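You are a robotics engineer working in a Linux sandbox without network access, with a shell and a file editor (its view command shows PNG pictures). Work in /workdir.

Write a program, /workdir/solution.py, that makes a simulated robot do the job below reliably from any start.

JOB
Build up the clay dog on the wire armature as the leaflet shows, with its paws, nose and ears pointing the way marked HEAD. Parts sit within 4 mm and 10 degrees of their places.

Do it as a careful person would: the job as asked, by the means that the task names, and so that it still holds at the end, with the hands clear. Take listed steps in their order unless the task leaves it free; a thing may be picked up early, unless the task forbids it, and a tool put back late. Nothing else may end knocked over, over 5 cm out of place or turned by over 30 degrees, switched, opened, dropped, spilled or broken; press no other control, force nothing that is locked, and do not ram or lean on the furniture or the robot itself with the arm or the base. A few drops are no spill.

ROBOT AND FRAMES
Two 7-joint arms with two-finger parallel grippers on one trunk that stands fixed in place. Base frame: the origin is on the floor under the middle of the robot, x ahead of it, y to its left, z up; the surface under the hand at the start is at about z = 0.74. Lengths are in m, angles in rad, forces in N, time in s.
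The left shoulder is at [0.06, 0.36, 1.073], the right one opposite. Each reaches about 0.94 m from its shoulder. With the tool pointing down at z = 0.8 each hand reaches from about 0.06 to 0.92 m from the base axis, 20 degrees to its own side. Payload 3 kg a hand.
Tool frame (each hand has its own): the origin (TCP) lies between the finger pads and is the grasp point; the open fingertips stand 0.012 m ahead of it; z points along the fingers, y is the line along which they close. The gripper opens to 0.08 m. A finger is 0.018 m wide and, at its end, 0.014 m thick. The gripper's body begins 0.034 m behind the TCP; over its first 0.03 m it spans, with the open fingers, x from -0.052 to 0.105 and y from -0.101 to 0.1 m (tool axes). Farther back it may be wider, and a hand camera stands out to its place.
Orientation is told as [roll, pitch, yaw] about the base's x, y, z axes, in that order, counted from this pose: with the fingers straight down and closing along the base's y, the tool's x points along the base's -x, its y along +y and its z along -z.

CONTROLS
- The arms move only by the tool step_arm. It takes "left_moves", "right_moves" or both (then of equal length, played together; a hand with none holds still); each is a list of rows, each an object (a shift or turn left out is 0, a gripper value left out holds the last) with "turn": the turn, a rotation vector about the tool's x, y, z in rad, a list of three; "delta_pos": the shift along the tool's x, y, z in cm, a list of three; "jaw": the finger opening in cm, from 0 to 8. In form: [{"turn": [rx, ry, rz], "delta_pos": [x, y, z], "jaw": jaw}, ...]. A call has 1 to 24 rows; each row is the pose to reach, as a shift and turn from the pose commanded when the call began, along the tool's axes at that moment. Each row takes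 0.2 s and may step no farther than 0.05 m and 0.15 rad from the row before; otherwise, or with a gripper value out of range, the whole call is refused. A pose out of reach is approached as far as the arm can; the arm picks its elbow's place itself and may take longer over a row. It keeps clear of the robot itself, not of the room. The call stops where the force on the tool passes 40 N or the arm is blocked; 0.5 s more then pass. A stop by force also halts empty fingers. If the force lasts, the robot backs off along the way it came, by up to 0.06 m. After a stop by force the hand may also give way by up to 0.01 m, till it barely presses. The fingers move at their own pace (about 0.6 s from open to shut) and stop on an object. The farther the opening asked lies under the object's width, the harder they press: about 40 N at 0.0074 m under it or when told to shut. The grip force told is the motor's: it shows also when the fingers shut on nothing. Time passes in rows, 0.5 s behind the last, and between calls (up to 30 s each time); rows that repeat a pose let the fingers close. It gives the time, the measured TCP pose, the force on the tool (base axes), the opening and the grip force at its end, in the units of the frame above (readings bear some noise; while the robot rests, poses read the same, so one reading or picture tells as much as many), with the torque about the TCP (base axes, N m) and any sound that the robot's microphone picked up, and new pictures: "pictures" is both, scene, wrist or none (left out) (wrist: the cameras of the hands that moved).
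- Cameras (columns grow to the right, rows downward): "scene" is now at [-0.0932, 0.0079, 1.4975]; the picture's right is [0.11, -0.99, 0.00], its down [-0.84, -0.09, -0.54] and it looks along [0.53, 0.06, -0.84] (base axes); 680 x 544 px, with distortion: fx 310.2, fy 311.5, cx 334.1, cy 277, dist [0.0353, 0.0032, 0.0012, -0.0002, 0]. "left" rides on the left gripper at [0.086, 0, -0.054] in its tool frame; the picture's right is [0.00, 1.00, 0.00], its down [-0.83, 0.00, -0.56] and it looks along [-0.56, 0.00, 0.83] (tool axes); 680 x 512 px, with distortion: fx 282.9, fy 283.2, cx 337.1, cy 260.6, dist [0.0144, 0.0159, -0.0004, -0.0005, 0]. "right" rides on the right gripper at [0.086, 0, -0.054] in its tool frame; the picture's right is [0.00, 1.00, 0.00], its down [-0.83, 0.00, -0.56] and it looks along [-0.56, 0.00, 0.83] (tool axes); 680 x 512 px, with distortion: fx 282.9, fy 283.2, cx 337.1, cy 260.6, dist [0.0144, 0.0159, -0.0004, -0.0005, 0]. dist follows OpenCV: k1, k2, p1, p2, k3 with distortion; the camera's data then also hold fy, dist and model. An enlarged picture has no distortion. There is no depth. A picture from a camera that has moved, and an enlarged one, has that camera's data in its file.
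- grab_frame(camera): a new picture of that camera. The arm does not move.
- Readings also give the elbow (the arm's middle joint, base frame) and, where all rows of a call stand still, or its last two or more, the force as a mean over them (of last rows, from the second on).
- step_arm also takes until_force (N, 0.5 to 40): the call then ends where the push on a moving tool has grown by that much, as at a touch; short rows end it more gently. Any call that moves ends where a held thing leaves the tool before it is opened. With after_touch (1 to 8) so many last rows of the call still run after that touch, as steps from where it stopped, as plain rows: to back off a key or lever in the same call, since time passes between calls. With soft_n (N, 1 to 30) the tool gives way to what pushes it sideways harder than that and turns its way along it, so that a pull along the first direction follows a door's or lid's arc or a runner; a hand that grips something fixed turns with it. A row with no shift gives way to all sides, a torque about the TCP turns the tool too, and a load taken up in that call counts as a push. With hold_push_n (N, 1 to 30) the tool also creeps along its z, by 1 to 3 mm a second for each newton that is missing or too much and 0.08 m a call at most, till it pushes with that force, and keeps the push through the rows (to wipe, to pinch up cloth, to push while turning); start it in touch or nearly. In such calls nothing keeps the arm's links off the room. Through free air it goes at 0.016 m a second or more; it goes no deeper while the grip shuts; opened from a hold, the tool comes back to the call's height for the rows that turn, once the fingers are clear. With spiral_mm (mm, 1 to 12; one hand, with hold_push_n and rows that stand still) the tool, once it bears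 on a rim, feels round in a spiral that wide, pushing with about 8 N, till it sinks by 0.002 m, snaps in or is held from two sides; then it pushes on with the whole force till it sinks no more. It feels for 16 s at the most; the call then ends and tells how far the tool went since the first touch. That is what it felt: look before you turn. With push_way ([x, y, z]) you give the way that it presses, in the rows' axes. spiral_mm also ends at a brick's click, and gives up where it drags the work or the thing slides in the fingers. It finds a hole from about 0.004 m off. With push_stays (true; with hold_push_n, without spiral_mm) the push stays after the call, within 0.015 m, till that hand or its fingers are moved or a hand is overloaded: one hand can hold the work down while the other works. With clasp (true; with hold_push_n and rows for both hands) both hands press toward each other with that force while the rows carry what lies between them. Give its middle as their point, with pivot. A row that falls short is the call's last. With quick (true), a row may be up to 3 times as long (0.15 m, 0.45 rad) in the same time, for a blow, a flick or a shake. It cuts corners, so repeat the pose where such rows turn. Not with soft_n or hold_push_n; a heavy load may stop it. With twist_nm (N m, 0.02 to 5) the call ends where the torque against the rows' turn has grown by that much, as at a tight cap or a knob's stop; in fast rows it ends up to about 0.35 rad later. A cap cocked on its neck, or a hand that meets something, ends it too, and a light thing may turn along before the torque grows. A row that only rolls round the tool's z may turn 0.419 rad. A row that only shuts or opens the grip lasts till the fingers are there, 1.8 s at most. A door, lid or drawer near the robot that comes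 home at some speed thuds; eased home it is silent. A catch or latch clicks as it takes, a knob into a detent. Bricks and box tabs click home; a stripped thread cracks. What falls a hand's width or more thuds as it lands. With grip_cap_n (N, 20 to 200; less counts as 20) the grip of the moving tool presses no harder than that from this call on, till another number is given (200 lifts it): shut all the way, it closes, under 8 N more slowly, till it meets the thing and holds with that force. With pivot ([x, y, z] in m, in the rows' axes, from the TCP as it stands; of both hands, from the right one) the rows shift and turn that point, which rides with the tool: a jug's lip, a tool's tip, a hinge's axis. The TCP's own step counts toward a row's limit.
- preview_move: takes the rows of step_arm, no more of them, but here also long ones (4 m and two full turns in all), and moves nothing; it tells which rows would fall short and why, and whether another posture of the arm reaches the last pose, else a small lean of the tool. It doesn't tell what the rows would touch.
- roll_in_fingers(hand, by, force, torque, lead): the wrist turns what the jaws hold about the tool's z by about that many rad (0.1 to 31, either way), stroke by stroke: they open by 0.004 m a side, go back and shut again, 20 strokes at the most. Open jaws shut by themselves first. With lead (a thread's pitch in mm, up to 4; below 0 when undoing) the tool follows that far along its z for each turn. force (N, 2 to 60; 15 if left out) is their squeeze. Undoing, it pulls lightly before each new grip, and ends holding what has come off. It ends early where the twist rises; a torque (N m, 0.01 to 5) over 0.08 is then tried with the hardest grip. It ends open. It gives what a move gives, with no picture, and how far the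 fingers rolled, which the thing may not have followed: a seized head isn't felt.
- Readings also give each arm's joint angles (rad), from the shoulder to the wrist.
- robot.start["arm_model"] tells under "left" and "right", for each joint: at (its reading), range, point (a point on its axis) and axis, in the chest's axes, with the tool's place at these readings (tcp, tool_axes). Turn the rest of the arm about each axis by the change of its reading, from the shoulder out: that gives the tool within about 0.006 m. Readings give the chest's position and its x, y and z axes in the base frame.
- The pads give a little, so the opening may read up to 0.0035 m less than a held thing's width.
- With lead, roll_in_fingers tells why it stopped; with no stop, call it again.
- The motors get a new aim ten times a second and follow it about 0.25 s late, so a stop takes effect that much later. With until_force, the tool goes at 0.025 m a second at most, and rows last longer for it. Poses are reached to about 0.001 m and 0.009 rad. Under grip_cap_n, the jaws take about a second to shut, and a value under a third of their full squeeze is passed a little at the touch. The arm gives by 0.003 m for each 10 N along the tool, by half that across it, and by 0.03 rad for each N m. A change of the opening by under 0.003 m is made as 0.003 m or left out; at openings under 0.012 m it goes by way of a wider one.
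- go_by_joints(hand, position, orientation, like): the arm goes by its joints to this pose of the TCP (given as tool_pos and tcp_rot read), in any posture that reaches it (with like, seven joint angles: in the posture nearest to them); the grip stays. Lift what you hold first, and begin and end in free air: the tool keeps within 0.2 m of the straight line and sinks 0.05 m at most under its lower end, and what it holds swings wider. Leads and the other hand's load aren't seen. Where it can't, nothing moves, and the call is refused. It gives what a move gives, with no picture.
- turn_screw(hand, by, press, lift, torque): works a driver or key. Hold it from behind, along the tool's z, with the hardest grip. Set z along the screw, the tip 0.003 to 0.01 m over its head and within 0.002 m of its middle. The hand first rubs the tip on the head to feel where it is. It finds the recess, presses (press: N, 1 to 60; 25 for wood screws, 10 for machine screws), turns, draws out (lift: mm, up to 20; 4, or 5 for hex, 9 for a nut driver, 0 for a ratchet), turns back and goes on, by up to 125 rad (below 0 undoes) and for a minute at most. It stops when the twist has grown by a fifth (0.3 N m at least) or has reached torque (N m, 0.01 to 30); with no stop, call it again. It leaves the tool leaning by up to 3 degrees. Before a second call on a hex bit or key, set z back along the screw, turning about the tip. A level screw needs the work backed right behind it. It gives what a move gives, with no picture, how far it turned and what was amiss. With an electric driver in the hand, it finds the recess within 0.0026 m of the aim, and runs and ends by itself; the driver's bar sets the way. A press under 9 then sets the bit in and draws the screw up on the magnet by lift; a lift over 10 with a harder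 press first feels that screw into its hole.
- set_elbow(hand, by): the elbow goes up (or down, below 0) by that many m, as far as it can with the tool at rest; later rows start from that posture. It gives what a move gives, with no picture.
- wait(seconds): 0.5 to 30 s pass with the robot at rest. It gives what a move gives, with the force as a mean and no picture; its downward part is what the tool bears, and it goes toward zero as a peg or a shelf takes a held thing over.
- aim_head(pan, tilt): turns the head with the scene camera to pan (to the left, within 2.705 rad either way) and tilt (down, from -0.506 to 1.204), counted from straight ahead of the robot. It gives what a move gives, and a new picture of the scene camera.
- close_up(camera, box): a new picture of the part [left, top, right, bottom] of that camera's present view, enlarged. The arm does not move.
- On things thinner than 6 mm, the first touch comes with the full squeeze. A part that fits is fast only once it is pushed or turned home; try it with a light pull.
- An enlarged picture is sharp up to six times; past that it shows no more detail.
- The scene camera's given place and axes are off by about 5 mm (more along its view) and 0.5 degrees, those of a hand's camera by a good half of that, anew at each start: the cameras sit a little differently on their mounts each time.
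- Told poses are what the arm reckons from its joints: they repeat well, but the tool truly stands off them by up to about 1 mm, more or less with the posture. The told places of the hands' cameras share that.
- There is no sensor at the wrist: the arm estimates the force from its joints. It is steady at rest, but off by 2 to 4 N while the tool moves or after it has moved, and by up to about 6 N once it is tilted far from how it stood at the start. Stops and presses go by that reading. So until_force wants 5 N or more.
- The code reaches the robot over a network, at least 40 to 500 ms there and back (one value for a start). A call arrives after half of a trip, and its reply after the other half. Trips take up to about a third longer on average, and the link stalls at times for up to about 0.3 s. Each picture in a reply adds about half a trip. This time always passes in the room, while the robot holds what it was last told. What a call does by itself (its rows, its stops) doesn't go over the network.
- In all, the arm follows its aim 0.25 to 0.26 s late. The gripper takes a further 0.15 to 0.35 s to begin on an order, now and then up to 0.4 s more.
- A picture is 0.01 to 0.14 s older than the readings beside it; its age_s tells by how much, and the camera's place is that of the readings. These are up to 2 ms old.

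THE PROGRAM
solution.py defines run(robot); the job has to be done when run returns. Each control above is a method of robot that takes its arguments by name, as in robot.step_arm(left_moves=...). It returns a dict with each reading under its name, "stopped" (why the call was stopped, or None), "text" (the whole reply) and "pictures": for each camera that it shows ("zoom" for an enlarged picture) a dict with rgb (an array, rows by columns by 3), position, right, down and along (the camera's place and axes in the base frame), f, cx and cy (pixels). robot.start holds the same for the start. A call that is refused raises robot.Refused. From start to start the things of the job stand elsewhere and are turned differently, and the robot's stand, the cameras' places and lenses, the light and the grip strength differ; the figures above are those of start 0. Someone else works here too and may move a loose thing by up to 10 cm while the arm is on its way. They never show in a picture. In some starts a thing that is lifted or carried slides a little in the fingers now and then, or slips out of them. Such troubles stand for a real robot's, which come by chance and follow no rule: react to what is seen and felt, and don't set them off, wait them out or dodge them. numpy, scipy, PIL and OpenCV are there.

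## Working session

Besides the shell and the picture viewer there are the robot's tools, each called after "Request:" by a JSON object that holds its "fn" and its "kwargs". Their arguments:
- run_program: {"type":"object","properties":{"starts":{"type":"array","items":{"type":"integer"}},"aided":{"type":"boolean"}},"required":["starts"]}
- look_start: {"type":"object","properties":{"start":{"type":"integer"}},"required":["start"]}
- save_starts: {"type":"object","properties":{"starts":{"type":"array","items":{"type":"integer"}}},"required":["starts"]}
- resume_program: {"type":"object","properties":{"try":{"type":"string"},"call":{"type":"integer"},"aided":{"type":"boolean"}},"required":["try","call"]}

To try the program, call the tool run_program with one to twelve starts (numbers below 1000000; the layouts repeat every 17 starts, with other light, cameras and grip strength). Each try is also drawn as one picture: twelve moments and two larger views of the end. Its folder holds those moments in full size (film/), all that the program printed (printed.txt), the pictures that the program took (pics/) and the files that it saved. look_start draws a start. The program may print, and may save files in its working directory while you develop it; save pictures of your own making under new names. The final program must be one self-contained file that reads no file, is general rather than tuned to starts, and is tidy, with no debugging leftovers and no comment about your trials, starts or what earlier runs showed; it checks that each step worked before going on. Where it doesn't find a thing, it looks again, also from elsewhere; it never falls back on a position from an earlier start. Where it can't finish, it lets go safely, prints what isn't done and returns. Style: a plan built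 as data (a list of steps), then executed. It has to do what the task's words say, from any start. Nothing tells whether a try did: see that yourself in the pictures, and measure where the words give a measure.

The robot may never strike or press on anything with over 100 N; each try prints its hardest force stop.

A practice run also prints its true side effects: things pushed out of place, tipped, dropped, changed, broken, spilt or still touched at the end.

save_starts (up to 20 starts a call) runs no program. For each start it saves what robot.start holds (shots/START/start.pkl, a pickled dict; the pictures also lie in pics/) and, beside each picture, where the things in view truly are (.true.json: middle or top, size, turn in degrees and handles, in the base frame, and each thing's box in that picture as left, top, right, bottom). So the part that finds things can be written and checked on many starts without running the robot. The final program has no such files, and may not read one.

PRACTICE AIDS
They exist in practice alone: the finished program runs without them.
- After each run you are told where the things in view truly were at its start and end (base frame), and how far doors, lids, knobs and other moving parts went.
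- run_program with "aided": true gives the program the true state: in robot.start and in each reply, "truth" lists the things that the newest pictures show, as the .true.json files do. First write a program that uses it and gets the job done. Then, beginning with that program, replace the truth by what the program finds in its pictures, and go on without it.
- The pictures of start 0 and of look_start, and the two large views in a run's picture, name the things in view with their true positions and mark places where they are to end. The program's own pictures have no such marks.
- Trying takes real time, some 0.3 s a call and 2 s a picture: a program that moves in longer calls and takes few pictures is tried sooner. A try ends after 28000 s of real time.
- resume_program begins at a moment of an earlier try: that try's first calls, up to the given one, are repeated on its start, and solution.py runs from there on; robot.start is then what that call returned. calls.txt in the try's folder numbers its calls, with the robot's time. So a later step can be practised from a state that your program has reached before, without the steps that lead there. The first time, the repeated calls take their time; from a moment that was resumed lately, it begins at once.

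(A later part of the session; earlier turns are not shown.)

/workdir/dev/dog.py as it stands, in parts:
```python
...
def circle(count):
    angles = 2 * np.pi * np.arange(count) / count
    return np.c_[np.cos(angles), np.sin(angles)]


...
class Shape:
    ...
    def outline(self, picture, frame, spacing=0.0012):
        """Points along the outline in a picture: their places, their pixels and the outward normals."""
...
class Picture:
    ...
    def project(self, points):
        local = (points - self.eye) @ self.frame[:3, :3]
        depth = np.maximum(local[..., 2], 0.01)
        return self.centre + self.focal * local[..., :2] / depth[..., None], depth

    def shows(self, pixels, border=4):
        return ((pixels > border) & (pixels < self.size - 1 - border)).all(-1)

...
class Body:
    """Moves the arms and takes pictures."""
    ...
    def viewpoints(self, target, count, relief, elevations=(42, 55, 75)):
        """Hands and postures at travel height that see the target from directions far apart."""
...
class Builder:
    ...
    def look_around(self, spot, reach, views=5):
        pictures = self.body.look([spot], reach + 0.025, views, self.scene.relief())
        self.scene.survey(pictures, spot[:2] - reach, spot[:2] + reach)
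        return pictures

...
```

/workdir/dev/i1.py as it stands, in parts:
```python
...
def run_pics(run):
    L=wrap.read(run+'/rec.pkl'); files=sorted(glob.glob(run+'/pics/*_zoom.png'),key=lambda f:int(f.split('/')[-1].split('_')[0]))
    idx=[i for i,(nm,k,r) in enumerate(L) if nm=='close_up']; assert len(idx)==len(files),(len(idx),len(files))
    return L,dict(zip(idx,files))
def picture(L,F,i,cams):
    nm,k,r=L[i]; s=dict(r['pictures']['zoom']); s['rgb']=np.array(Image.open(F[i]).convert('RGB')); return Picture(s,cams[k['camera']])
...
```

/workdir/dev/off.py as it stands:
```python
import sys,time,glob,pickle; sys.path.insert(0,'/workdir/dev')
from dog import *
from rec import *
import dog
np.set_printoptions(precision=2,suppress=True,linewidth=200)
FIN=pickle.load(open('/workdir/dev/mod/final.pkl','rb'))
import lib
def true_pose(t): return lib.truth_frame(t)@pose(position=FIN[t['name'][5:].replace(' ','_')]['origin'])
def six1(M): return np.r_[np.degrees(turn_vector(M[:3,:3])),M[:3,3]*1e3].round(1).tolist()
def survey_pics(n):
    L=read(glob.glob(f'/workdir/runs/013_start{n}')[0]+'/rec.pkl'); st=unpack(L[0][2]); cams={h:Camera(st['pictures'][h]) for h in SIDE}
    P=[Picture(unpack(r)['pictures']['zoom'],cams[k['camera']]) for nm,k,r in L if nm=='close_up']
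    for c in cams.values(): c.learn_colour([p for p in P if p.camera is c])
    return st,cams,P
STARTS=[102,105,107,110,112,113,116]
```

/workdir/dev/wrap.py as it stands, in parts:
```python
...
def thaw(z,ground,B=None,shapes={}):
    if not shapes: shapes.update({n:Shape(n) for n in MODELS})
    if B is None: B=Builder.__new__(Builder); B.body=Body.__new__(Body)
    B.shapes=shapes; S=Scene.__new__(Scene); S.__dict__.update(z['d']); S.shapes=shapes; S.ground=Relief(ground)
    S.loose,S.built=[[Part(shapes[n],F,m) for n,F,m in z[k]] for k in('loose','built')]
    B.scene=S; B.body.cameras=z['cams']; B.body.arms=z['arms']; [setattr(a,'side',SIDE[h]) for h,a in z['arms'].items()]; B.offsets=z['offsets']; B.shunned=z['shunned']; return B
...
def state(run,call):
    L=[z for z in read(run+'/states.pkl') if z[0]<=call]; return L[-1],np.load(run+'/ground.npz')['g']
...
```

Request:
{"fn": "run_program", "kwargs": {"starts": [119,122,124,127,130,131], "aided": true}}

```text
start 119: the program ran to its end; ended at 3358 s after 1989 calls; force stops 0; side effects: none; picture: runs/015_start119/film.png
truly, at the start (base frame, m): clay front paw middle [0.402, 0.099, 0.766], turned -36.0 degrees; clay front paw middle [0.385, 0.021, 0.766], turned 137.0 degrees; clay hind paw middle [0.294, -0.269, 0.767], turned -129.0 degrees; clay hind paw middle [0.299, -0.046, 0.767], turned -149.0 degrees; clay upper foreleg middle [0.6, 0.303, 0.776], turned 58.0 degrees; clay upper foreleg middle [0.515, 0.216, 0.776], turned -105.0 degrees; clay thigh middle [0.461, -0.399, 0.765], turned 131.0 degrees; clay thigh middle [0.485, -0.209, 0.777], turned -52.0 degrees; clay breast middle [0.587, 0.206, 0.788], turned -90.0 degrees; clay rump middle [0.619, -0.065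, 0.771], turned -86.0 degrees; clay ribcage middle [0.406, -0.115, 0.764], turned -5.0 degrees; clay back strip middle [0.584, -0.363, 0.76], turned 112.0 degrees; clay neck middle [0.589, 0.425, 0.755], turned -170.0 degrees; clay tail middle [0.585, -0.25, 0.782], turned -23.0 degrees; clay head middle [0.391, 0.247, 0.766], turned -159.0 degrees; clay ear middle [0.525, 0.382, 0.755], turned -165.0 degrees
truly, at the end (base frame, m): clay front paw middle [0.515, 0.058, 0.794], turned -91.0 degrees; clay front paw middle [0.486, 0.06, 0.794], turned -89.0 degrees; clay hind paw middle [0.485, -0.069, 0.795], turned -91.0 degrees; clay hind paw middle [0.514, -0.069, 0.795], turned -86.0 degrees; clay upper foreleg middle [0.486, 0.054, 0.844], turned -76.0 degrees; clay upper foreleg middle [0.515, 0.053, 0.844], turned -90.0 degrees; clay thigh middle [0.515, -0.064, 0.847], turned -90.0 degrees; clay thigh middle [0.487, -0.065, 0.847], turned -91.0 degrees; clay breast middle [0.499, 0.06, 0.904], turned -90.0 degrees; clay rump middle [0.501, -0.069, 0.903], turned -89.0 degrees; clay ribcage middle [0.501, -0.007, 0.895], turned -89.0 degrees; clay back strip middle [0.501, -0.016, 0.928], turned -90.0 degrees; clay neck middle [0.177, 0.096, 0.061], turned 172.0 degrees; clay tail middle [0.501, -0.085, 0.95], turned -91.0 degrees; clay head middle [0.391, 0.247, 0.766], turned -159.0 degrees; clay ear middle [0.525, 0.382, 0.755], turned -165.0 degrees
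236 Trying again, as the front paw sits badly in the fingers.
296 Trying again, as the front paw sits badly in the fingers.
1439 Trying again, as the left arm was stopped on its way: stopped (left hand): the held thing left the tool; the commanded pose is now the measured one.
1622 Trying again, as the left arm was stopped on its way: stopped (left hand): the held thing left the tool; the commanded pose is now the measured one.
1988 Stopped, as the neck was not found. Not done: neck, head, ear.
calls 1989 sim 3358 cpu 167 real 2519 rss 364

start 122: the program ran to its end; ended at 2804 s after 1671 calls; force stops 0; side effects: none; picture: runs/015_start122/film.png
truly, at the start (base frame, m): clay front paw middle [0.385, -0.085, 0.766], turned 57.0 degrees; clay front paw middle [0.37, -0.003, 0.766], turned 167.0 degrees; clay hind paw middle [0.364, -0.313, 0.767], turned -112.0 degrees; clay hind paw middle [0.438, -0.175, 0.767], turned 157.0 degrees; clay upper foreleg middle [0.436, -0.122, 0.764], turned -162.0 degrees; clay upper foreleg middle [0.393, 0.344, 0.764], turned -149.0 degrees; clay thigh middle [0.722, -0.096, 0.765], turned -9.0 degrees; clay thigh middle [0.444, -0.41, 0.777], turned 68.0 degrees; clay breast middle [0.455, 0.39, 0.777], turned -43.0 degrees; clay rump middle [0.441, -0.494, 0.777], turned -163.0 degrees; clay ribcage middle [0.428, -0.297, 0.785], turned -93.0 degrees; clay back strip middle [0.716, -0.253, 0.748], turned -19.0 degrees; clay neck middle [0.506, 0.168, 0.782], turned -169.0 degrees; clay tail middle [0.637, -0.427, 0.782], turned 156.0 degrees; clay head middle [0.659, 0.238, 0.771], turned 57.0 degrees; clay ear middle [0.561, 0.21, 0.767], turned 84.0 degrees
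truly, at the end (base frame, m): clay front paw middle [0.535, 0.009, 0.794], turned -89.0 degrees; clay front paw middle [0.565, 0.009, 0.794], turned -90.0 degrees; clay hind paw middle [0.535, -0.118, 0.795], turned -85.0 degrees; clay hind paw middle [0.564, -0.119, 0.795], turned -86.0 degrees; clay upper foreleg middle [0.535, 0.004, 0.844], turned -89.0 degrees; clay thigh middle [0.564, -0.115, 0.847], turned -91.0 degrees; clay thigh middle [0.535, -0.115, 0.847], turned -90.0 degrees; clay breast middle [0.55, 0.01, 0.904], turned -88.0 degrees; clay rump middle [0.55, -0.119, 0.903], turned -90.0 degrees; clay ribcage middle [0.55, -0.056, 0.895], turned -90.0 degrees; clay back strip middle [0.549, -0.065, 0.928], turned -90.0 degrees; clay neck middle [0.549, 0.018, 0.95], turned -88.0 degrees; clay tail middle [0.55, -0.134, 0.95], turned -91.0 degrees; clay head middle [0.548, 0.042, 0.983], turned -88.0 degrees; clay ear middle [0.559, 0.022, 1.008], turned -86.0 degrees; clay ear middle [0.538, 0.021, 1.008], turned -87.0 degrees
482 Trying again, as the right arm was stopped on its way: stopped (right hand): the held thing left the tool; the commanded pose is now the measured one.
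1267 Trying again, as the back strip sits badly in the fingers.
1670 The dog is built.
calls 1671 sim 2804 cpu 127 real 2259 rss 350

start 124: the program ran to its end; ended at 2354 s after 1471 calls; force stops 0; side effects: none; picture: runs/015_start124/film.png
truly, at the start (base frame, m): clay front paw middle [0.696, 0.171, 0.766], turned 130.0 degrees; clay front paw middle [0.351, 0.305, 0.766], turned 171.0 degrees; clay hind paw middle [0.368, -0.078, 0.767], turned -47.0 degrees; clay hind paw middle [0.36, -0.266, 0.749], turned 97.0 degrees; clay upper foreleg middle [0.635, 0.422, 0.776], turned -158.0 degrees; clay upper foreleg middle [0.565, 0.51, 0.764], turned -51.0 degrees; clay thigh middle [0.76, -0.149, 0.765], turned 80.0 degrees; clay thigh middle [0.392, -0.208, 0.75], turned 94.0 degrees; clay breast middle [0.346, 0.135, 0.776], turned -39.0 degrees; clay rump middle [0.408, 0.039, 0.771], turned 72.0 degrees; clay ribcage middle [0.484, -0.306, 0.773], turned 3.0 degrees; clay back strip middle [0.678, -0.303, 0.76], turned 171.0 degrees; clay neck middle [0.387, 0.398, 0.77], turned -171.0 degrees; clay tail middle [0.364, -0.127, 0.77], turned 20.0 degrees; clay head middle [0.416, 0.515, 0.759], turned 43.0 degrees; clay ear middle [0.614, 0.464, 0.767], turned -129.0 degrees
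truly, at the end (base frame, m): clay front paw middle [0.536, 0.159, 0.794], turned -88.0 degrees; clay front paw middle [0.565, 0.158, 0.794], turned -89.0 degrees; clay hind paw middle [0.564, 0.032, 0.795], turned -88.0 degrees; clay hind paw middle [0.536, 0.032, 0.795], turned -85.0 degrees; clay upper foreleg middle [0.536, 0.153, 0.844], turned -94.0 degrees; clay upper foreleg middle [0.564, 0.154, 0.844], turned -91.0 degrees; clay thigh middle [0.791, -0.151, 0.765], turned 63.0 degrees; clay thigh middle [0.535, 0.035, 0.847], turned -91.0 degrees; clay breast middle [0.346, 0.135, 0.776], turned -39.0 degrees; clay rump middle [0.408, 0.039, 0.771], turned 72.0 degrees; clay ribcage middle [0.484, -0.306, 0.773], turned 3.0 degrees; clay back strip middle [0.678, -0.303, 0.76], turned 171.0 degrees; clay neck middle [0.387, 0.398, 0.77], turned -171.0 degrees; clay tail middle [0.364, -0.127, 0.77], turned 20.0 degrees; clay head middle [0.416, 0.515, 0.759], turned 43.0 degrees; clay ear middle [0.614, 0.464, 0.767], turned -129.0 degrees
749 Trying again, as the left hand did not get there: out of reach.
856 Trying again, as the fingers missed the thigh.
1030 Trying again, as the thigh slipped.
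1056 Trying again, as the fingers missed the thigh.
1470 Stopped, as the thigh was not found. Not done: thigh, rump, breast, ribcage, back strip, tail, neck, head, ear.
calls 1471 sim 2354 cpu 134 real 1853 rss 382

start 127: the program ran to its end; ended at 2259 s after 1318 calls; force stops 0; side effects: none; picture: runs/015_start127/film.png
truly, at the start (base frame, m): clay front paw middle [0.34, 0.003, 0.766], turned 171.0 degrees; clay front paw middle [0.306, 0.392, 0.766], turned 12.0 degrees; clay hind paw middle [0.483, -0.386, 0.767], turned 167.0 degrees; clay hind paw middle [0.405, -0.235, 0.779], turned -109.0 degrees; clay upper foreleg middle [0.637, 0.248, 0.764], turned -14.0 degrees; clay upper foreleg middle [0.639, 0.331, 0.764], turned -131.0 degrees; clay thigh middle [0.55, -0.349, 0.765], turned 163.0 degrees; clay thigh middle [0.592, -0.167, 0.777], turned 100.0 degrees; clay breast middle [0.36, 0.119, 0.776], turned 15.0 degrees; clay rump middle [0.677, -0.175, 0.771], turned -12.0 degrees; clay ribcage middle [0.374, -0.073, 0.773], turned -159.0 degrees; clay back strip middle [0.629, -0.081, 0.754], turned 49.0 degrees; clay neck middle [0.45, 0.226, 0.782], turned -149.0 degrees; clay tail middle [0.627, -0.241, 0.77], turned -91.0 degrees; clay head middle [0.482, 0.473, 0.754], turned -24.0 degrees; clay ear middle [0.383, 0.469, 0.755], turned -72.0 degrees
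truly, at the end (base frame, m): clay front paw middle [0.486, 0.109, 0.794], turned -86.0 degrees; clay front paw middle [0.515, 0.108, 0.794], turned -91.0 degrees; clay hind paw middle [0.485, -0.019, 0.795], turned -91.0 degrees; clay hind paw middle [0.515, -0.017, 0.795], turned -87.0 degrees; clay upper foreleg middle [0.515, 0.103, 0.844], turned -90.0 degrees; clay upper foreleg middle [0.485, 0.103, 0.844], turned -90.0 degrees; clay thigh middle [0.485, -0.015, 0.847], turned -90.0 degrees; clay breast middle [0.5, 0.109, 0.904], turned -90.0 degrees; clay rump middle [0.5, -0.019, 0.903], turned -89.0 degrees; clay ribcage middle [0.374, -0.073, 0.773], turned -159.0 degrees; clay back strip middle [0.629, -0.081, 0.754], turned 49.0 degrees; clay neck middle [0.45, 0.226, 0.782], turned -149.0 degrees; clay tail middle [0.627, -0.241, 0.77], turned -91.0 degrees; clay head middle [0.482, 0.473, 0.754], turned -24.0 degrees; clay ear middle [0.383, 0.469, 0.755], turned -72.0 degrees; clay ear middle [0.28, 0.21, 0.755], turned 100.0 degrees
301 Trying again, as the front paw sits badly in the fingers.
952 Trying again, as the left hand did not get there: stopped in row 1 (left hand): the held thing left the tool; the commanded pose is now the measured one.
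1317 Stopped, as the breast was not found. Not done: breast, ribcage, back strip, tail, neck, head, ear.
calls 1318 sim 2259 cpu 93 real 1852 rss 307

start 130: the program ran to its end; ended at 1116 s after 715 calls; force stops 0; side effects: none; picture: runs/015_start130/film.png
truly, at the start (base frame, m): clay front paw middle [0.496, -0.09, 0.766], turned 165.0 degrees; clay front paw middle [0.482, 0.051, 0.766], turned 37.0 degrees; clay hind paw middle [0.446, -0.105, 0.767], turned -78.0 degrees; clay hind paw middle [0.493, -0.262, 0.779], turned 68.0 degrees; clay upper foreleg middle [0.744, 0.257, 0.776], turned 140.0 degrees; clay upper foreleg middle [0.493, 0.198, 0.764], turned -26.0 degrees; clay thigh middle [0.638, -0.358, 0.751], turned -1.0 degrees; clay thigh middle [0.538, 0.021, 0.765], turned 2.0 degrees; clay breast middle [0.765, 0.164, 0.776], turned -27.0 degrees; clay rump middle [0.52, -0.392, 0.771], turned -159.0 degrees; clay ribcage middle [0.753, -0.083, 0.773], turned -102.0 degrees; clay back strip middle [0.656, -0.319, 0.76], turned -81.0 degrees; clay neck middle [0.675, 0.469, 0.776], turned 109.0 degrees; clay tail middle [0.478, -0.013, 0.77], turned -58.0 degrees; clay head middle [0.626, 0.264, 0.771], turned -179.0 degrees; clay ear middle [0.608, 0.443, 0.767], turned 144.0 degrees
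truly, at the end (base frame, m): clay front paw middle [0.666, 0.11, 0.794], turned -90.0 degrees; clay front paw middle [0.637, 0.109, 0.794], turned -92.0 degrees; clay hind paw middle [0.446, -0.105, 0.767], turned -78.0 degrees; clay hind paw middle [0.493, -0.262, 0.779], turned 68.0 degrees; clay upper foreleg middle [0.744, 0.257, 0.776], turned 140.0 degrees; clay upper foreleg middle [0.493, 0.198, 0.764], turned -26.0 degrees; clay thigh middle [0.638, -0.358, 0.751], turned -1.0 degrees; clay thigh middle [0.538, 0.021, 0.765], turned 2.0 degrees; clay breast middle [0.765, 0.164, 0.776], turned -27.0 degrees; clay rump middle [0.52, -0.392, 0.771], turned -159.0 degrees; clay ribcage middle [0.753, -0.083, 0.773], turned -102.0 degrees; clay back strip middle [0.656, -0.319, 0.76], turned -81.0 degrees; clay neck middle [0.675, 0.469, 0.776], turned 109.0 degrees; clay tail middle [0.478, -0.013, 0.77], turned -58.0 degrees; clay head middle [0.626, 0.264, 0.771], turned -179.0 degrees; clay ear middle [0.608, 0.443, 0.767], turned 144.0 degrees
714 Stopped, as the hind paw was not found. Not done: hind paw, upper foreleg, thigh, rump, breast, ribcage, back strip, tail, neck, head, ear.
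calls 715 sim 1115 cpu 84 real 925 rss 314

start 131: the program ran to its end; ended at 2519 s after 1511 calls; force stops 0; side effects: none; picture: runs/015_start131/film.png
truly, at the start (base frame, m): clay front paw middle [0.432, 0.091, 0.766], turned 142.0 degrees; clay front paw middle [0.408, 0.185, 0.766], turned -13.0 degrees; clay hind paw middle [0.513, -0.139, 0.767], turned -164.0 degrees; clay hind paw middle [0.398, -0.18, 0.767], turned 155.0 degrees; clay upper foreleg middle [0.519, 0.369, 0.776], turned 173.0 degrees; clay upper foreleg middle [0.587, 0.175, 0.776], turned 126.0 degrees; clay thigh middle [0.489, -0.41, 0.765], turned -89.0 degrees; clay thigh middle [0.715, -0.022, 0.765], turned 83.0 degrees; clay breast middle [0.452, -0.057, 0.776], turned -141.0 degrees; clay rump middle [0.764, -0.171, 0.771], turned 30.0 degrees; clay ribcage middle [0.573, -0.319, 0.785], turned -126.0 degrees; clay back strip middle [0.697, -0.316, 0.76], turned -74.0 degrees; clay neck middle [0.381, 0.35, 0.755], turned 75.0 degrees; clay tail middle [0.643, -0.418, 0.77], turned -24.0 degrees; clay head middle [0.724, 0.278, 0.769], turned -39.0 degrees; clay ear middle [0.52, 0.138, 0.755], turned 110.0 degrees
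truly, at the end (base frame, m): clay front paw middle [0.615, 0.059, 0.794], turned -91.0 degrees; clay front paw middle [0.585, 0.059, 0.794], turned -89.0 degrees; clay hind paw middle [0.586, -0.068, 0.795], turned -84.0 degrees; clay hind paw middle [0.614, -0.067, 0.795], turned -87.0 degrees; clay upper foreleg middle [0.614, 0.054, 0.844], turned -91.0 degrees; clay upper foreleg middle [0.585, 0.053, 0.844], turned -89.0 degrees; clay thigh middle [0.615, -0.065, 0.847], turned -90.0 degrees; clay thigh middle [0.585, -0.065, 0.847], turned -90.0 degrees; clay breast middle [0.6, 0.059, 0.904], turned -89.0 degrees; clay rump middle [0.6, -0.069, 0.903], turned -89.0 degrees; clay ribcage middle [0.6, -0.006, 0.895], turned -90.0 degrees; clay back strip middle [0.6, -0.015, 0.928], turned -89.0 degrees; clay neck middle [0.381, 0.35, 0.755], turned 75.0 degrees; clay tail middle [0.643, -0.418, 0.77], turned -24.0 degrees; clay head middle [0.724, 0.278, 0.769], turned -39.0 degrees; clay ear middle [0.52, 0.138, 0.755], turned 110.0 degrees
385 Trying again, as the hind paw sits badly in the fingers.
635 Trying again, as the upper foreleg sits badly in the fingers.
1180 Trying again, as the back strip is not seen on its seat.
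1510 Stopped, as the back strip was not found. Not done: back strip, tail, neck, head, ear.
calls 1511 sim 2519 cpu 117 real 1967 rss 344
```

```bash
cd /workdir/runs; for n in 119 124; do echo == $n; grep -vE "hover|ATTEMPT" 015_start$n/log.txt | cut -c1-200 | sed 's/the commanded pose.*//' | awk -v n=$n '(n==119 && ($1<320 || $1>1370 || /foreleg/)) || (n==124 && $1>690)' ; done
```

```text
== 119
175 257s c15 armature [0.0, 0.0, 0.0, -1.0, -499.4, 768.0] {'left': array([0.8, 0.2, 0. ]), 'right': array([-0.8, -0.4,  0. ])} 17
208 318s c24 move front paw seat 4.2 l w17 | (0.381 0.022) up  0 tilt+45 roll -0 az-119 c0.0 drop0 | (0.514 0.054) up  0 tilt+45 roll +0 az  15 c0.1 drop0
216 343s c24 grasp 17.1 16.6 [-0.2, 0.2, -0.2, 0.1, 0.4, -0.0]
228 365s c24 measure front paw left [-0.3, -0.5, 0.3, 0.4, 0.4, -0.9] 0.9
236 386s c24 PRINT Trying again, as the front paw sits badly in the fingers.
268 436s c32 move front paw seat 4.2 l w17 | (0.382 0.021) up  0 tilt+45 roll -0 az-124 c0.0 drop0 | (0.514 0.054) up  0 tilt+45 roll +0 az  15 c0.1 drop0
275 457s c32 grasp 17.1 16.6 [-0.2, 0.0, 0.1, 0.1, -0.4, 0.3]
287 480s c32 measure front paw left [-0.2, -0.6, 0.1, 0.6, 0.6, -0.9] 0.9
296 502s c32 PRINT Trying again, as the front paw sits badly in the fingers.
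745 1350s c93 move upper foreleg seat 3.2 l w31 | (0.515 0.216) up  0 tilt+15 roll +0 az  -8 c0.0 drop0 | (0.514 0.054) up  0 tilt+15 roll +0 az   8 c1.2 drop5
766 1396s c93 measure upper foreleg left [0.0, -2.7, 0.5, 2.0, -0.3, 0.8] 0.97
795 1448s c94 inspect upper foreleg [-0.3, -0.2, -0.5, -1.1, -0.3, 0.5] 0.75
811 1473s c96 move upper foreleg seat 3.8 l w31 | (0.599 0.301) up  0 tilt +0 roll -0 az -39 c0.0 drop0 | (0.485 0.054) up  0 tilt +0 roll +0 az 173 c2.2 drop9
830 1512s c96 measure upper foreleg left [0.6, 0.8, -1.6, -0.9, 0.3, 0.4] 0.97
859 1564s c97 inspect upper foreleg [0.2, -0.1, 6.6, -0.4, 0.0, 0.4] 0.75
890 1613s c98 inspect upper foreleg [-0.1, 0.0, 4.8, -1.0, 0.1, 0.2] 0.77
1373 2482s c131 measure tail right [-1.1, -0.9, -0.0, -0.0, -0.4, -1.6] 0.95
1378 2495s c131  peck 9.4 None [-0.9, 0.0, -2.4]
1379 2496s c131  down 0 [0.4, 0.2, 0.4, -0.0, 0.2, -0.7] None [-0.8, -0.1, -1.1]
1402 2533s c131 inspect tail [0.1, 0.1, -3.6, -0.8, 0.2, 0.2] 0.67
1418 2560s c133 move neck seat 6.1 l w37 | (0.589 0.394) up 95 tilt+50 roll +0 az  99 c0.0 drop0 | (0.499 0.062) up  0 tilt-45 roll +0 az-173 c0.0 drop0
1426 2579s c133 grasp 37.0 32.0 [-0.0, -0.0, 0.0, -0.3, 0.3, -1.2]
1436 2598s c133   STOP go_by_joints stopped (left hand): the held thing left the tool; 
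1439 2602s c133 PRINT Trying again, as the left arm was stopped on its way: stopped (left hand): the held thing left the tool; 
1601 2820s c149 move neck stage 6.5 l w38 | (0.389 -0.007) up 95 tilt+50 roll +2 az-139 c0.0 drop0 | (0.357 0.418) up  0 tilt-45 roll +0 az-137 c0.0 drop0
1609 2849s c149 grasp 37.7 31.6 [-0.4, -0.6, 0.2, 0.2, 0.6, -1.0]
1619 2869s c149   STOP go_by_joints stopped (left hand): the held thing left the tool; 
1620 2870s c149   STOP step_arm None THUD
1622 2873s c149 PRINT Trying again, as the left arm was stopped on its way: stopped (left hand): the held thing left the tool; 
1988 3352s c167 PRINT Stopped, as the neck was not found. Not done: neck, head, ear.
== 124
713 1253s c67 inspect upper foreleg [-0.2, -0.1, -0.5, 0.2, 0.4, 0.6] 0.79
745 1301s c69 move thigh seat 6.8 l w41 | (0.416 -0.202) up 82 tilt+52 roll -4 az-175 c0.0 drop0 | (0.535 0.031) up  0 tilt-30 roll +0 az   7 c0.0 drop0
749 1312s c69 PRINT Trying again, as the left hand did not get there: out of reach.
782 1360s c71 move thigh seat 7.0 l w41 | (0.416 -0.202) up 82 tilt-22 roll +4 az   5 c0.0 drop0 | (0.535 0.031) up  0 tilt+60 roll +0 az-173 c0.0 drop0
789 1378s c71 grasp 40.8 38.1 [-0.1, -0.1, 0.0, 0.2, -0.3, 0.1]
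801 1398s c71 measure thigh left [2.2, 7.2, -3.6, -4.9, 0.7, -0.3] 0.93
806 1409s c71  peck 8.9 None [0.3, 1.2, -1.9]
807 1413s c71  down 0 [0.1, 0.1, -0.1, 1.7, -0.2, -0.4] None [-2.1, 2.7, 4.2]
830 1448s c72 inspect thigh [0.1, 0.0, -0.2, -1.2, -0.0, 0.5] 0.74
846 1471s c77 move thigh stage 5.6 r w31 | (0.760 -0.146) up180 tilt-15 roll -0 az   4 c0.0 drop0 | (0.396 0.235) up180 tilt-15 roll +0 az   4 c0.0 drop0
854 1494s c77 grasp 31.4 0.0 [0.0, -0.3, -0.3, -0.3, -0.0, 0.2]
856 1496s c77 PRINT Trying again, as the fingers missed the thigh.
1018 1712s c97 move thigh stage 10.9 l w16 | (0.780 -0.141) up179 tilt-30 roll -1 az  -1 c0.0 drop0 | (0.390 0.229) up180 tilt-30 roll +0 az 179 c0.0 drop0
1025 1738s c97 grasp 15.6 12.9 [0.5, -0.3, 0.1, -0.4, -0.2, -1.2]
1026 1739s c97   STOP step_arm stopped in row 3 (left hand): the held thing left the tool; 
1030 1746s c97 PRINT Trying again, as the thigh slipped.
1046 1769s c108 move thigh stage 8.8 l w17 | (0.782 -0.149) up179 tilt+60 roll +1 az-170 c0.0 drop0 | (0.379 -0.431) up 83 tilt-37 roll -7 az -43 c0.0 drop0
1054 1797s c108 grasp 17.1 0.0 [-0.0, 0.2, 0.2, 0.1, 0.0, 0.4]
1056 1799s c108 PRINT Trying again, as the fingers missed the thigh.
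1470 2351s c134 PRINT Stopped, as the thigh was not found. Not done: thigh, rump, breast, ribcage, back strip, tail, neck, head, ear.
```

```bash
cd /workdir/runs; f(){ echo == $1; grep -vE "hover|ATTEMPT" 015_start$1/log.txt | cut -c1-190 | sed 's/the commanded pose.*//' | awk "$2"; }; f 119 '$1>830 && $1<900'; f 127 '$1>870 || ($1>270&&$1<302)'; f 130 '$1>330'; f 131 '$1>1110 || ($1>350&&$1<390) || ($1>600&&$1<640)'; f 122 '($1>440 && $1<490) || ($1>1235&&$1<1270)'
```

```text
== 119
835 1521s c96  peck 8.7 None [1.1, -3.1, 2.6]
836 1525s c96  down 10 [-0.1, -0.2, -0.3, 0.3, 0.1, -0.3] None [2.5, -2.1, 0.0]
859 1564s c97 inspect upper foreleg [0.2, -0.1, 6.6, -0.4, 0.0, 0.4] 0.75
866 1579s c98 grasp 21.1 20.0 [0.0, -0.0, 0.0, -0.1, -0.2, -0.2]
890 1613s c98 inspect upper foreleg [-0.1, 0.0, 4.8, -1.0, 0.1, 0.2] 0.77
== 127
273 460s c29 move front paw seat 5.7 l w17 | (0.311 0.392) up  0 tilt+45 roll -0 az 110 c0.0 drop0 | (0.515 0.104) up  0 tilt+45 roll +0 az   7 c0.0 drop0
281 482s c29 grasp 17.4 16.9 [-0.2, -0.1, 0.1, -0.3, 0.1, 0.2]
293 505s c29 measure front paw left [0.8, -0.8, -0.6, 1.3, -0.9, -0.8] 0.9
301 529s c29 PRINT Trying again, as the front paw sits badly in the fingers.
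874 1615s c64  peck 9.0 None [-0.5, 1.8, -1.6]
875 1617s c64  down 0 [0.1, 0.1, -0.0, 0.2, -0.2, -1.4] None [-2.2, 5.3, 2.0]
898 1656s c65 inspect rump [0.1, -0.5, 1.0, -0.3, -0.3, 0.8] 0.67
914 1679s c69 move breast seat 3.4 l w49 | (0.365 0.118) up  0 tilt+15 roll -0 az  15 c0.0 drop0 | (0.501 0.104) up  0 tilt+15 roll +0 az -90 c0.0 drop0
921 1700s c69 grasp 49.4 50.2 [-0.2, 0.4, 0.1, -0.0, 0.1, 0.3]
933 1720s c69 measure breast left [0.4, 0.4, 0.1, -0.2, -0.2, -0.5] 0.8
938 1732s c69   STOP step_arm stopped in row 3 (left hand): the force on the tool changed by as much as was asked; 
938 1732s c69  peck -4.8 stopped in row 3 (left hand): the force  [-0.3, 2.6, 0.1]
941 1735s c69   STOP step_arm stopped in row 3 (left hand): the force on the tool changed by as much as was asked; 
941 1735s c69  peck -4.7 stopped in row 3 (left hand): the force  [-1.7, 0.9, 0.3]
944 1738s c69   STOP step_arm stopped in row 4 (left hand): the force on the tool changed by as much as was asked; 
944 1738s c69  peck -4.7 stopped in row 4 (left hand): the force  [-0.3, 0.2, -1.9]
947 1742s c69   STOP step_arm stopped in row 5 (left hand): the force on the tool changed by as much as was asked; 
947 1742s c69  peck 1.4 stopped in row 5 (left hand): the force  [0.9, -1.6, -2.7]
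948 1744s c69   STOP step_arm stopped in row 1 (left hand): the held thing left the tool; 
952 1750s c69 PRINT Trying again, as the left hand did not get there: stopped in row 1 (left hand): the held thing left the tool; 
1317 2251s c93 PRINT Stopped, as the breast was not found. Not done: breast, ribcage, back strip, tail, neck, head, ear.
== 130
334 562s c42 move front paw seat 5.0 l w16 | (0.492 -0.089) up  0 tilt+30 roll +0 az -60 c0.0 drop0 | (0.665 0.105) up  0 tilt+30 roll +0 az  45 c2.1 drop8
342 582s c42 grasp 15.6 15.2 [0.0, -0.1, -0.0, 0.2, -0.7, -0.2]
354 603s c42 measure front paw left [-0.4, 0.0, -0.0, -0.2, -0.3, -0.7] 0.93
359 618s c42  peck 8.7 None [-1.0, -0.4, -0.2]
361 624s c42  down 8 [-0.4, -0.1, 0.1, -0.0, 0.2, -0.2] None [-1.0, -3.3, 0.1]
384 660s c42 inspect front paw [-0.1, 0.1, -1.8, 0.2, -1.2, 0.2] 0.69
714 1103s c84 PRINT Stopped, as the hind paw was not found. Not done: hind paw, upper foreleg, thigh, rump, breast, ribcage, back strip, tail, neck, head, ear.
== 131
357 598s c40 move hind paw seat 5.5 r w25 | (0.512 -0.139) up  0 tilt+45 roll +0 az -83 c0.0 drop0 | (0.614 -0.067) up  0 tilt+45 roll +0 az  -7 c0.2 drop1
365 623s c40 grasp 25.1 23.9 [0.3, 0.1, 0.3, 0.3, 0.3, 0.4]
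377 643s c41 measure hind paw right [-0.3, -1.0, -0.4, 0.6, -0.1, -0.1] 0.88
385 666s c41 PRINT Trying again, as the hind paw sits badly in the fingers.
608 1056s c64 move upper foreleg seat 2.8 l w21 | (0.519 0.370) up  0 tilt+30 roll +0 az -38 c0.0 drop0 | (0.614 0.056) up  0 tilt+30 roll +0 az  60 c0.0 drop0
615 1076s c64 grasp 20.8 20.1 [0.2, -0.0, 0.0, -0.1, -0.4, -0.4]
627 1099s c64 measure upper foreleg left [0.1, -0.5, 1.3, 1.2, -0.5, -0.1] 0.96
635 1119s c64 PRINT Trying again, as the upper foreleg sits badly in the fingers.
1117 1974s c93 inspect ribcage [1.1, -0.6, 0.3, 0.3, 0.2, 0.2] 0.59
1133 1997s c95 move back strip seat 1.2 r w27 | (0.696 -0.315) up  1 tilt +0 roll +1 az 106 c0.0 drop0 | (0.600 -0.014) up  0 tilt +0 roll +0 az  90 c0.0 drop0
1140 2013s c95 grasp 27.0 25.8 [-0.2, 0.1, -0.2, -0.0, -0.1, 0.1]
1152 2034s c95 measure back strip right [-1.1, 0.0, -0.9, 0.4, -0.2, -0.5] 0.88
1157 2046s c95  peck 7.4 None [-0.6, -0.7, 3.6]
1180 2082s c96 inspect back strip [-0.0, -0.2, 0.6, -0.3, 0.3, 0.2] 0.23
1180 2082s c96 PRINT Trying again, as the back strip is not seen on its seat.
1510 2512s c116 PRINT Stopped, as the back strip was not found. Not done: back strip, tail, neck, head, ear.
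== 122
445 746s c52   STOP step_arm stopped in row 3 (left hand): the force on the tool changed by as much as was asked; 
445 746s c52  peck -0.7 stopped in row 3 (left hand): the force  [1.7, -1.1, 1.5]
465 778s c54 move hind paw seat 5.3 r w25 | (0.395 -0.009) up  0 tilt+45 roll +0 az  70 c0.0 drop0 | (0.564 -0.119) up  0 tilt+45 roll +0 az   7 c0.5 drop2
472 793s c54 grasp 25.0 23.8 [0.2, 0.1, -0.4, 0.4, -0.2, 0.3]
479 807s c54   STOP go_by_joints stopped (right hand): the held thing left the tool; 
482 811s c54 PRINT Trying again, as the right arm was stopped on its way: stopped (right hand): the held thing left the tool; 
1237 2069s c107 move back strip seat 4.3 r w28 | (0.715 -0.254) up  1 tilt -0 roll +1 az -12 c0.0 drop0 | (0.550 -0.065) up  0 tilt +0 roll +0 az -83 c0.0 drop0
1246 2088s c107 grasp 27.8 25.5 [0.0, -0.3, 0.5, 0.2, 0.4, -0.4]
1258 2108s c107 measure back strip right [-3.8, 2.3, 6.2, -0.3, 0.1, -4.6] 0.91
1263 2124s c107   STOP step_arm stopped in row 15 (right hand): the force on the tool changed by as much as was asked; 
1267 2130s c107 PRINT Trying again, as the back strip sits badly in the fingers.
```

```bash
cd /workdir/runs; cat 015_*/log.txt 014_start108/log.txt | grep -E " move | grasp | measure |slipped|left the tool;" | grep -v PRINT | python3 -c "
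import sys,re
cur=''
for l in sys.stdin:
    if ' move ' in l:
        if cur: print(cur)
        m=re.search(r'move (.*?) (seat|stage) (\S+) . w\d+ \| \S+ \S+ up *(\d+) tilt *(\S+) roll *(\S+)',l); cur='%-13s %-5s %4s up%3s t%3s r%3s'%m.groups()
    elif ' grasp ' in l:
        m=re.search(r'grasp (\S+) (\S+)',l); cur+=' w%s %+.1f'%(m[1],float(m[2])-float(m[1]))
    elif ' measure ' in l:
        v=eval(l[l.index('['):l.index(']')+1]); cur+=' M %.0fdeg %.1fmm'%(sum(x*x for x in v[:3])**.5,sum(x*x for x in v[3:])**.5)
    else: cur+=' LOST'
print(cur)
" | sort | awk '/LOST/ || /M ([4-9]|[0-9][0-9])deg/ || / -[2-9]\.| -[0-9][0-9]/'
```

```text
back strip    seat   3.6 up  8 t -6 r +5 w24.5 -1.5 M 12deg 8.3mm
back strip    seat   4.3 up  1 t -0 r +1 w27.8 -2.3 M 8deg 4.6mm
breast        seat   3.4 up  0 t+15 r -0 w49.4 +0.8 M 1deg 0.6mm LOST
ear           seat  13.3 up 99 t+54 r +3 w14.3 -1.4 M 5deg 1.1mm
front paw     stage  7.0 up  0 t-15 r-15 w17.5 -2.3 M 14deg 11.5mm
hind paw      seat   4.1 up  0 t+45 r +0 w25.1 -1.0 M 6deg 1.2mm
hind paw      seat   5.3 up  0 t+45 r +0 w25.0 -1.2 LOST
hind paw      stage  3.2 up 90 t+15 r -3 w25.1 -1.4 M 4deg 2.0mm
neck          seat   6.1 up 95 t+50 r +0 w37.0 -5.0 LOST
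neck          stage  6.5 up 95 t+50 r +2 w37.7 -6.1 LOST
ribcage       stage  5.9 up112 t-27 r -8 w60.3 +0.0 M 1deg 0.5mm LOST
ribcage       stage  7.3 up  1 t+31 r -0 w46.9 -3.1 LOST
tail          seat   1.0 up  0 t -0 r -0 w11.4 +0.4 M 4deg 3.4mm
thigh         seat   4.6 up  0 t+15 r +0 w28.2 -3.0 M 7deg 3.1mm
thigh         seat   7.0 up 82 t-22 r +4 w40.8 -2.7 M 8deg 5.0mm
thigh         stage  5.6 up180 t-15 r -0 w31.4 -31.4
thigh         stage  8.8 up179 t+60 r +1 w17.1 -17.1
thigh         stage 10.9 up179 t-30 r -1 w15.6 -2.7 LOST
upper foreleg seat   2.9 up  0 t+30 r +0 w20.8 -0.7 M 4deg 2.1mm
```

```bash
cd /workdir/dev; cat > rp.py <<'E'
"""replay helpers"""
from i1 import *
class Run:
    def __init__(s,run):
        s.dir=run if '/' in run else sorted(glob.glob('/workdir/runs/*_start'+run))[-1]; s.L,s.F=run_pics(s.dir)
    def at(s,call):
        (c,name,z),g=wrap.state(s.dir,call); B=wrap.thaw(z,g); s.B=B; s.cams=z['cams']; s.n=c; s.step=[p for p in PLAN if p.part==name][0]
        def look(targets,radius,count,relief=None,**o):
            k=sum(len(B.body.viewpoints(t,count,relief,**o)) for t in targets); idx=[i for i in s.F if i>s.n][:k]; s.n=idx[-1]; s.last=[s.pic(i) for i in idx]; s.idx=idx; return s.last
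        B.body.look=look; return B
    def pic(s,i): return picture(s.L,s.F,i,s.cams)
    def truth(s,i,name):
        return [t for t in s.L[i][2].get('truth') or [] if t['name']=='clay '+name]
    def tool(s,i,h):
        b=Body.__new__(Body); b.reading=s.L[i][2]; return b.tool(h)
def sheet(P,parts=(),name='a',cols=3,w=440,blind=False):
    ims=[]
    for p in P:
        im=p.rgb.copy()
        if blind: im[p.blind]=im[p.blind]*.6+[0,0,100]
        for q in parts:
            try:
                for u in q.shape.outline(p,p.holder@q.frame,.002)[1]: cv2.circle(im,tuple(u.round().astype(int)),1,(0,255,255),-1)
            except Exception: pass
        ims.append(cv2.resize(im,(w,w*3//4),interpolation=cv2.INTER_AREA))
    ims+=[ims[0]*0]*(-len(ims)%cols); cv2.imwrite(f'/workdir/v/{name}.png',np.vstack([np.hstack(ims[i:i+cols]) for i in range(0,len(ims),cols)])[...,::-1])
def show(S,name=None): print([(p.shape.name,(p.centre*1e3).round().astype(int).tolist(),round(float(p.match),2)) for p in S.loose if name in(None,p.shape.name)])
E
cat > t10.py <<'E'
from rp import *
R=Run('130'); B=R.at(384); S=B.scene; show(S)
for p in [p for p in S.loose if p.shape.name=='hind paw']:
    P=B.look_around(p.centre,.06); show(S); sheet(P,S.loose,'a%d'%(p.centre[0]*100),blind=True)
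E
python3 t10.py; ls ../v/a4*
```

```text
[('ribcage', [753, -80, 773], 0.57), ('breast', [769, 162, 767], 0.63), ('neck', [675, 466, 768], 0.85), ('head', [619, 263, 767], 0.77), ('upper foreleg', [745, 256, 780], 0.91), ('ear', [608, 443, 763], 0.92), ('ear', [785, 367, 751], 0.71), ('ear', [491, -261, 763], 0.4), ('tail', [479, -13, 761], 0.85), ('thigh', [538, 20, 770], 0.86), ('ear', [446, -105, 751], 0.4)]ls: cannot access '../v/a4*': No such file or directory
```

```bash
cd /workdir/dev; cat > t10.py <<'E'
from rp import *
R=Run('130'); B=R.at(180); S=B.scene; show(S); print({h:(c.table_colour,c.redness,c.mount*1e3) for h,c in R.cams.items()})
idx=list(R.F)[:36]; P=[R.pic(i) for i in idx]; print([R.L[i][1]['camera'][0] for i in idx])
tg=np.array([.48,-.2,.76]); sc=np.array([(p.focal/p.project(tg)[1] if p.shows(p.project(tg)[0],120) else 0) for p in P])
Q=[]
for h in SIDE: Q+=[P[i] for i in np.argsort(-sc*[p.camera is R.cams[h] for p in P])[:2]]
ims=[np.hstack([cv2.resize(p.rgb,(500,330)),cv2.resize(np.dstack([(p.clay>2)*255,(p.ground==1)*120,(p.ground==2)*200]).astype(np.uint8),(500,330))]) for p in Q]
cv2.imwrite('/workdir/v/a.png',np.vstack(ims)[...,::-1])
E
python3 t10.py; head -1 ../runs/015_start130/log.txt
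```

```text
[('ribcage', [753, -80, 773], 0.57), ('breast', [769, 162, 767], 0.63), ('neck', [675, 466, 768], 0.85), ('head', [619, 263, 767], 0.77), ('upper foreleg', [745, 256, 780], 0.91), ('front paw', [446, -105, 765], 0.41), ('tail', [478, -13, 761], 0.78), ('ear', [608, 443, 763], 0.92), ('ear', [785, 367, 751], 0.71)]
{'left': (array([78., 92., 73.]), 1.0684931506849316, array([-3.1, -0.5, -0.7,  1.2, -0.7,  1.5])), 'right': (array([140., 163., 127.]), 1.1023622047244095, array([ 0. , -5.1,  2.1,  0.8, -5.1,  3.2]))}
['l', 'l', 'l', 'l', 'l', 'l', 'l', 'l', 'l', 'l', 'l', 'l', 'l', 'l', 'l', 'l', 'r', 'r', 'r', 'r', 'r', 'r', 'r', 'r', 'r', 'r', 'r', 'r', 'r', 'r', 'r', 'r', 'r', 'r', 'l', 'l']
169 249s c21 armature [0.0, 0.0, -0.1, 49.9, -650.4, 768.0] {'left': array([-0.1,  0.2,  0. ]), 'right': array([ 0.7, -0.4,  0. ])} 9
```

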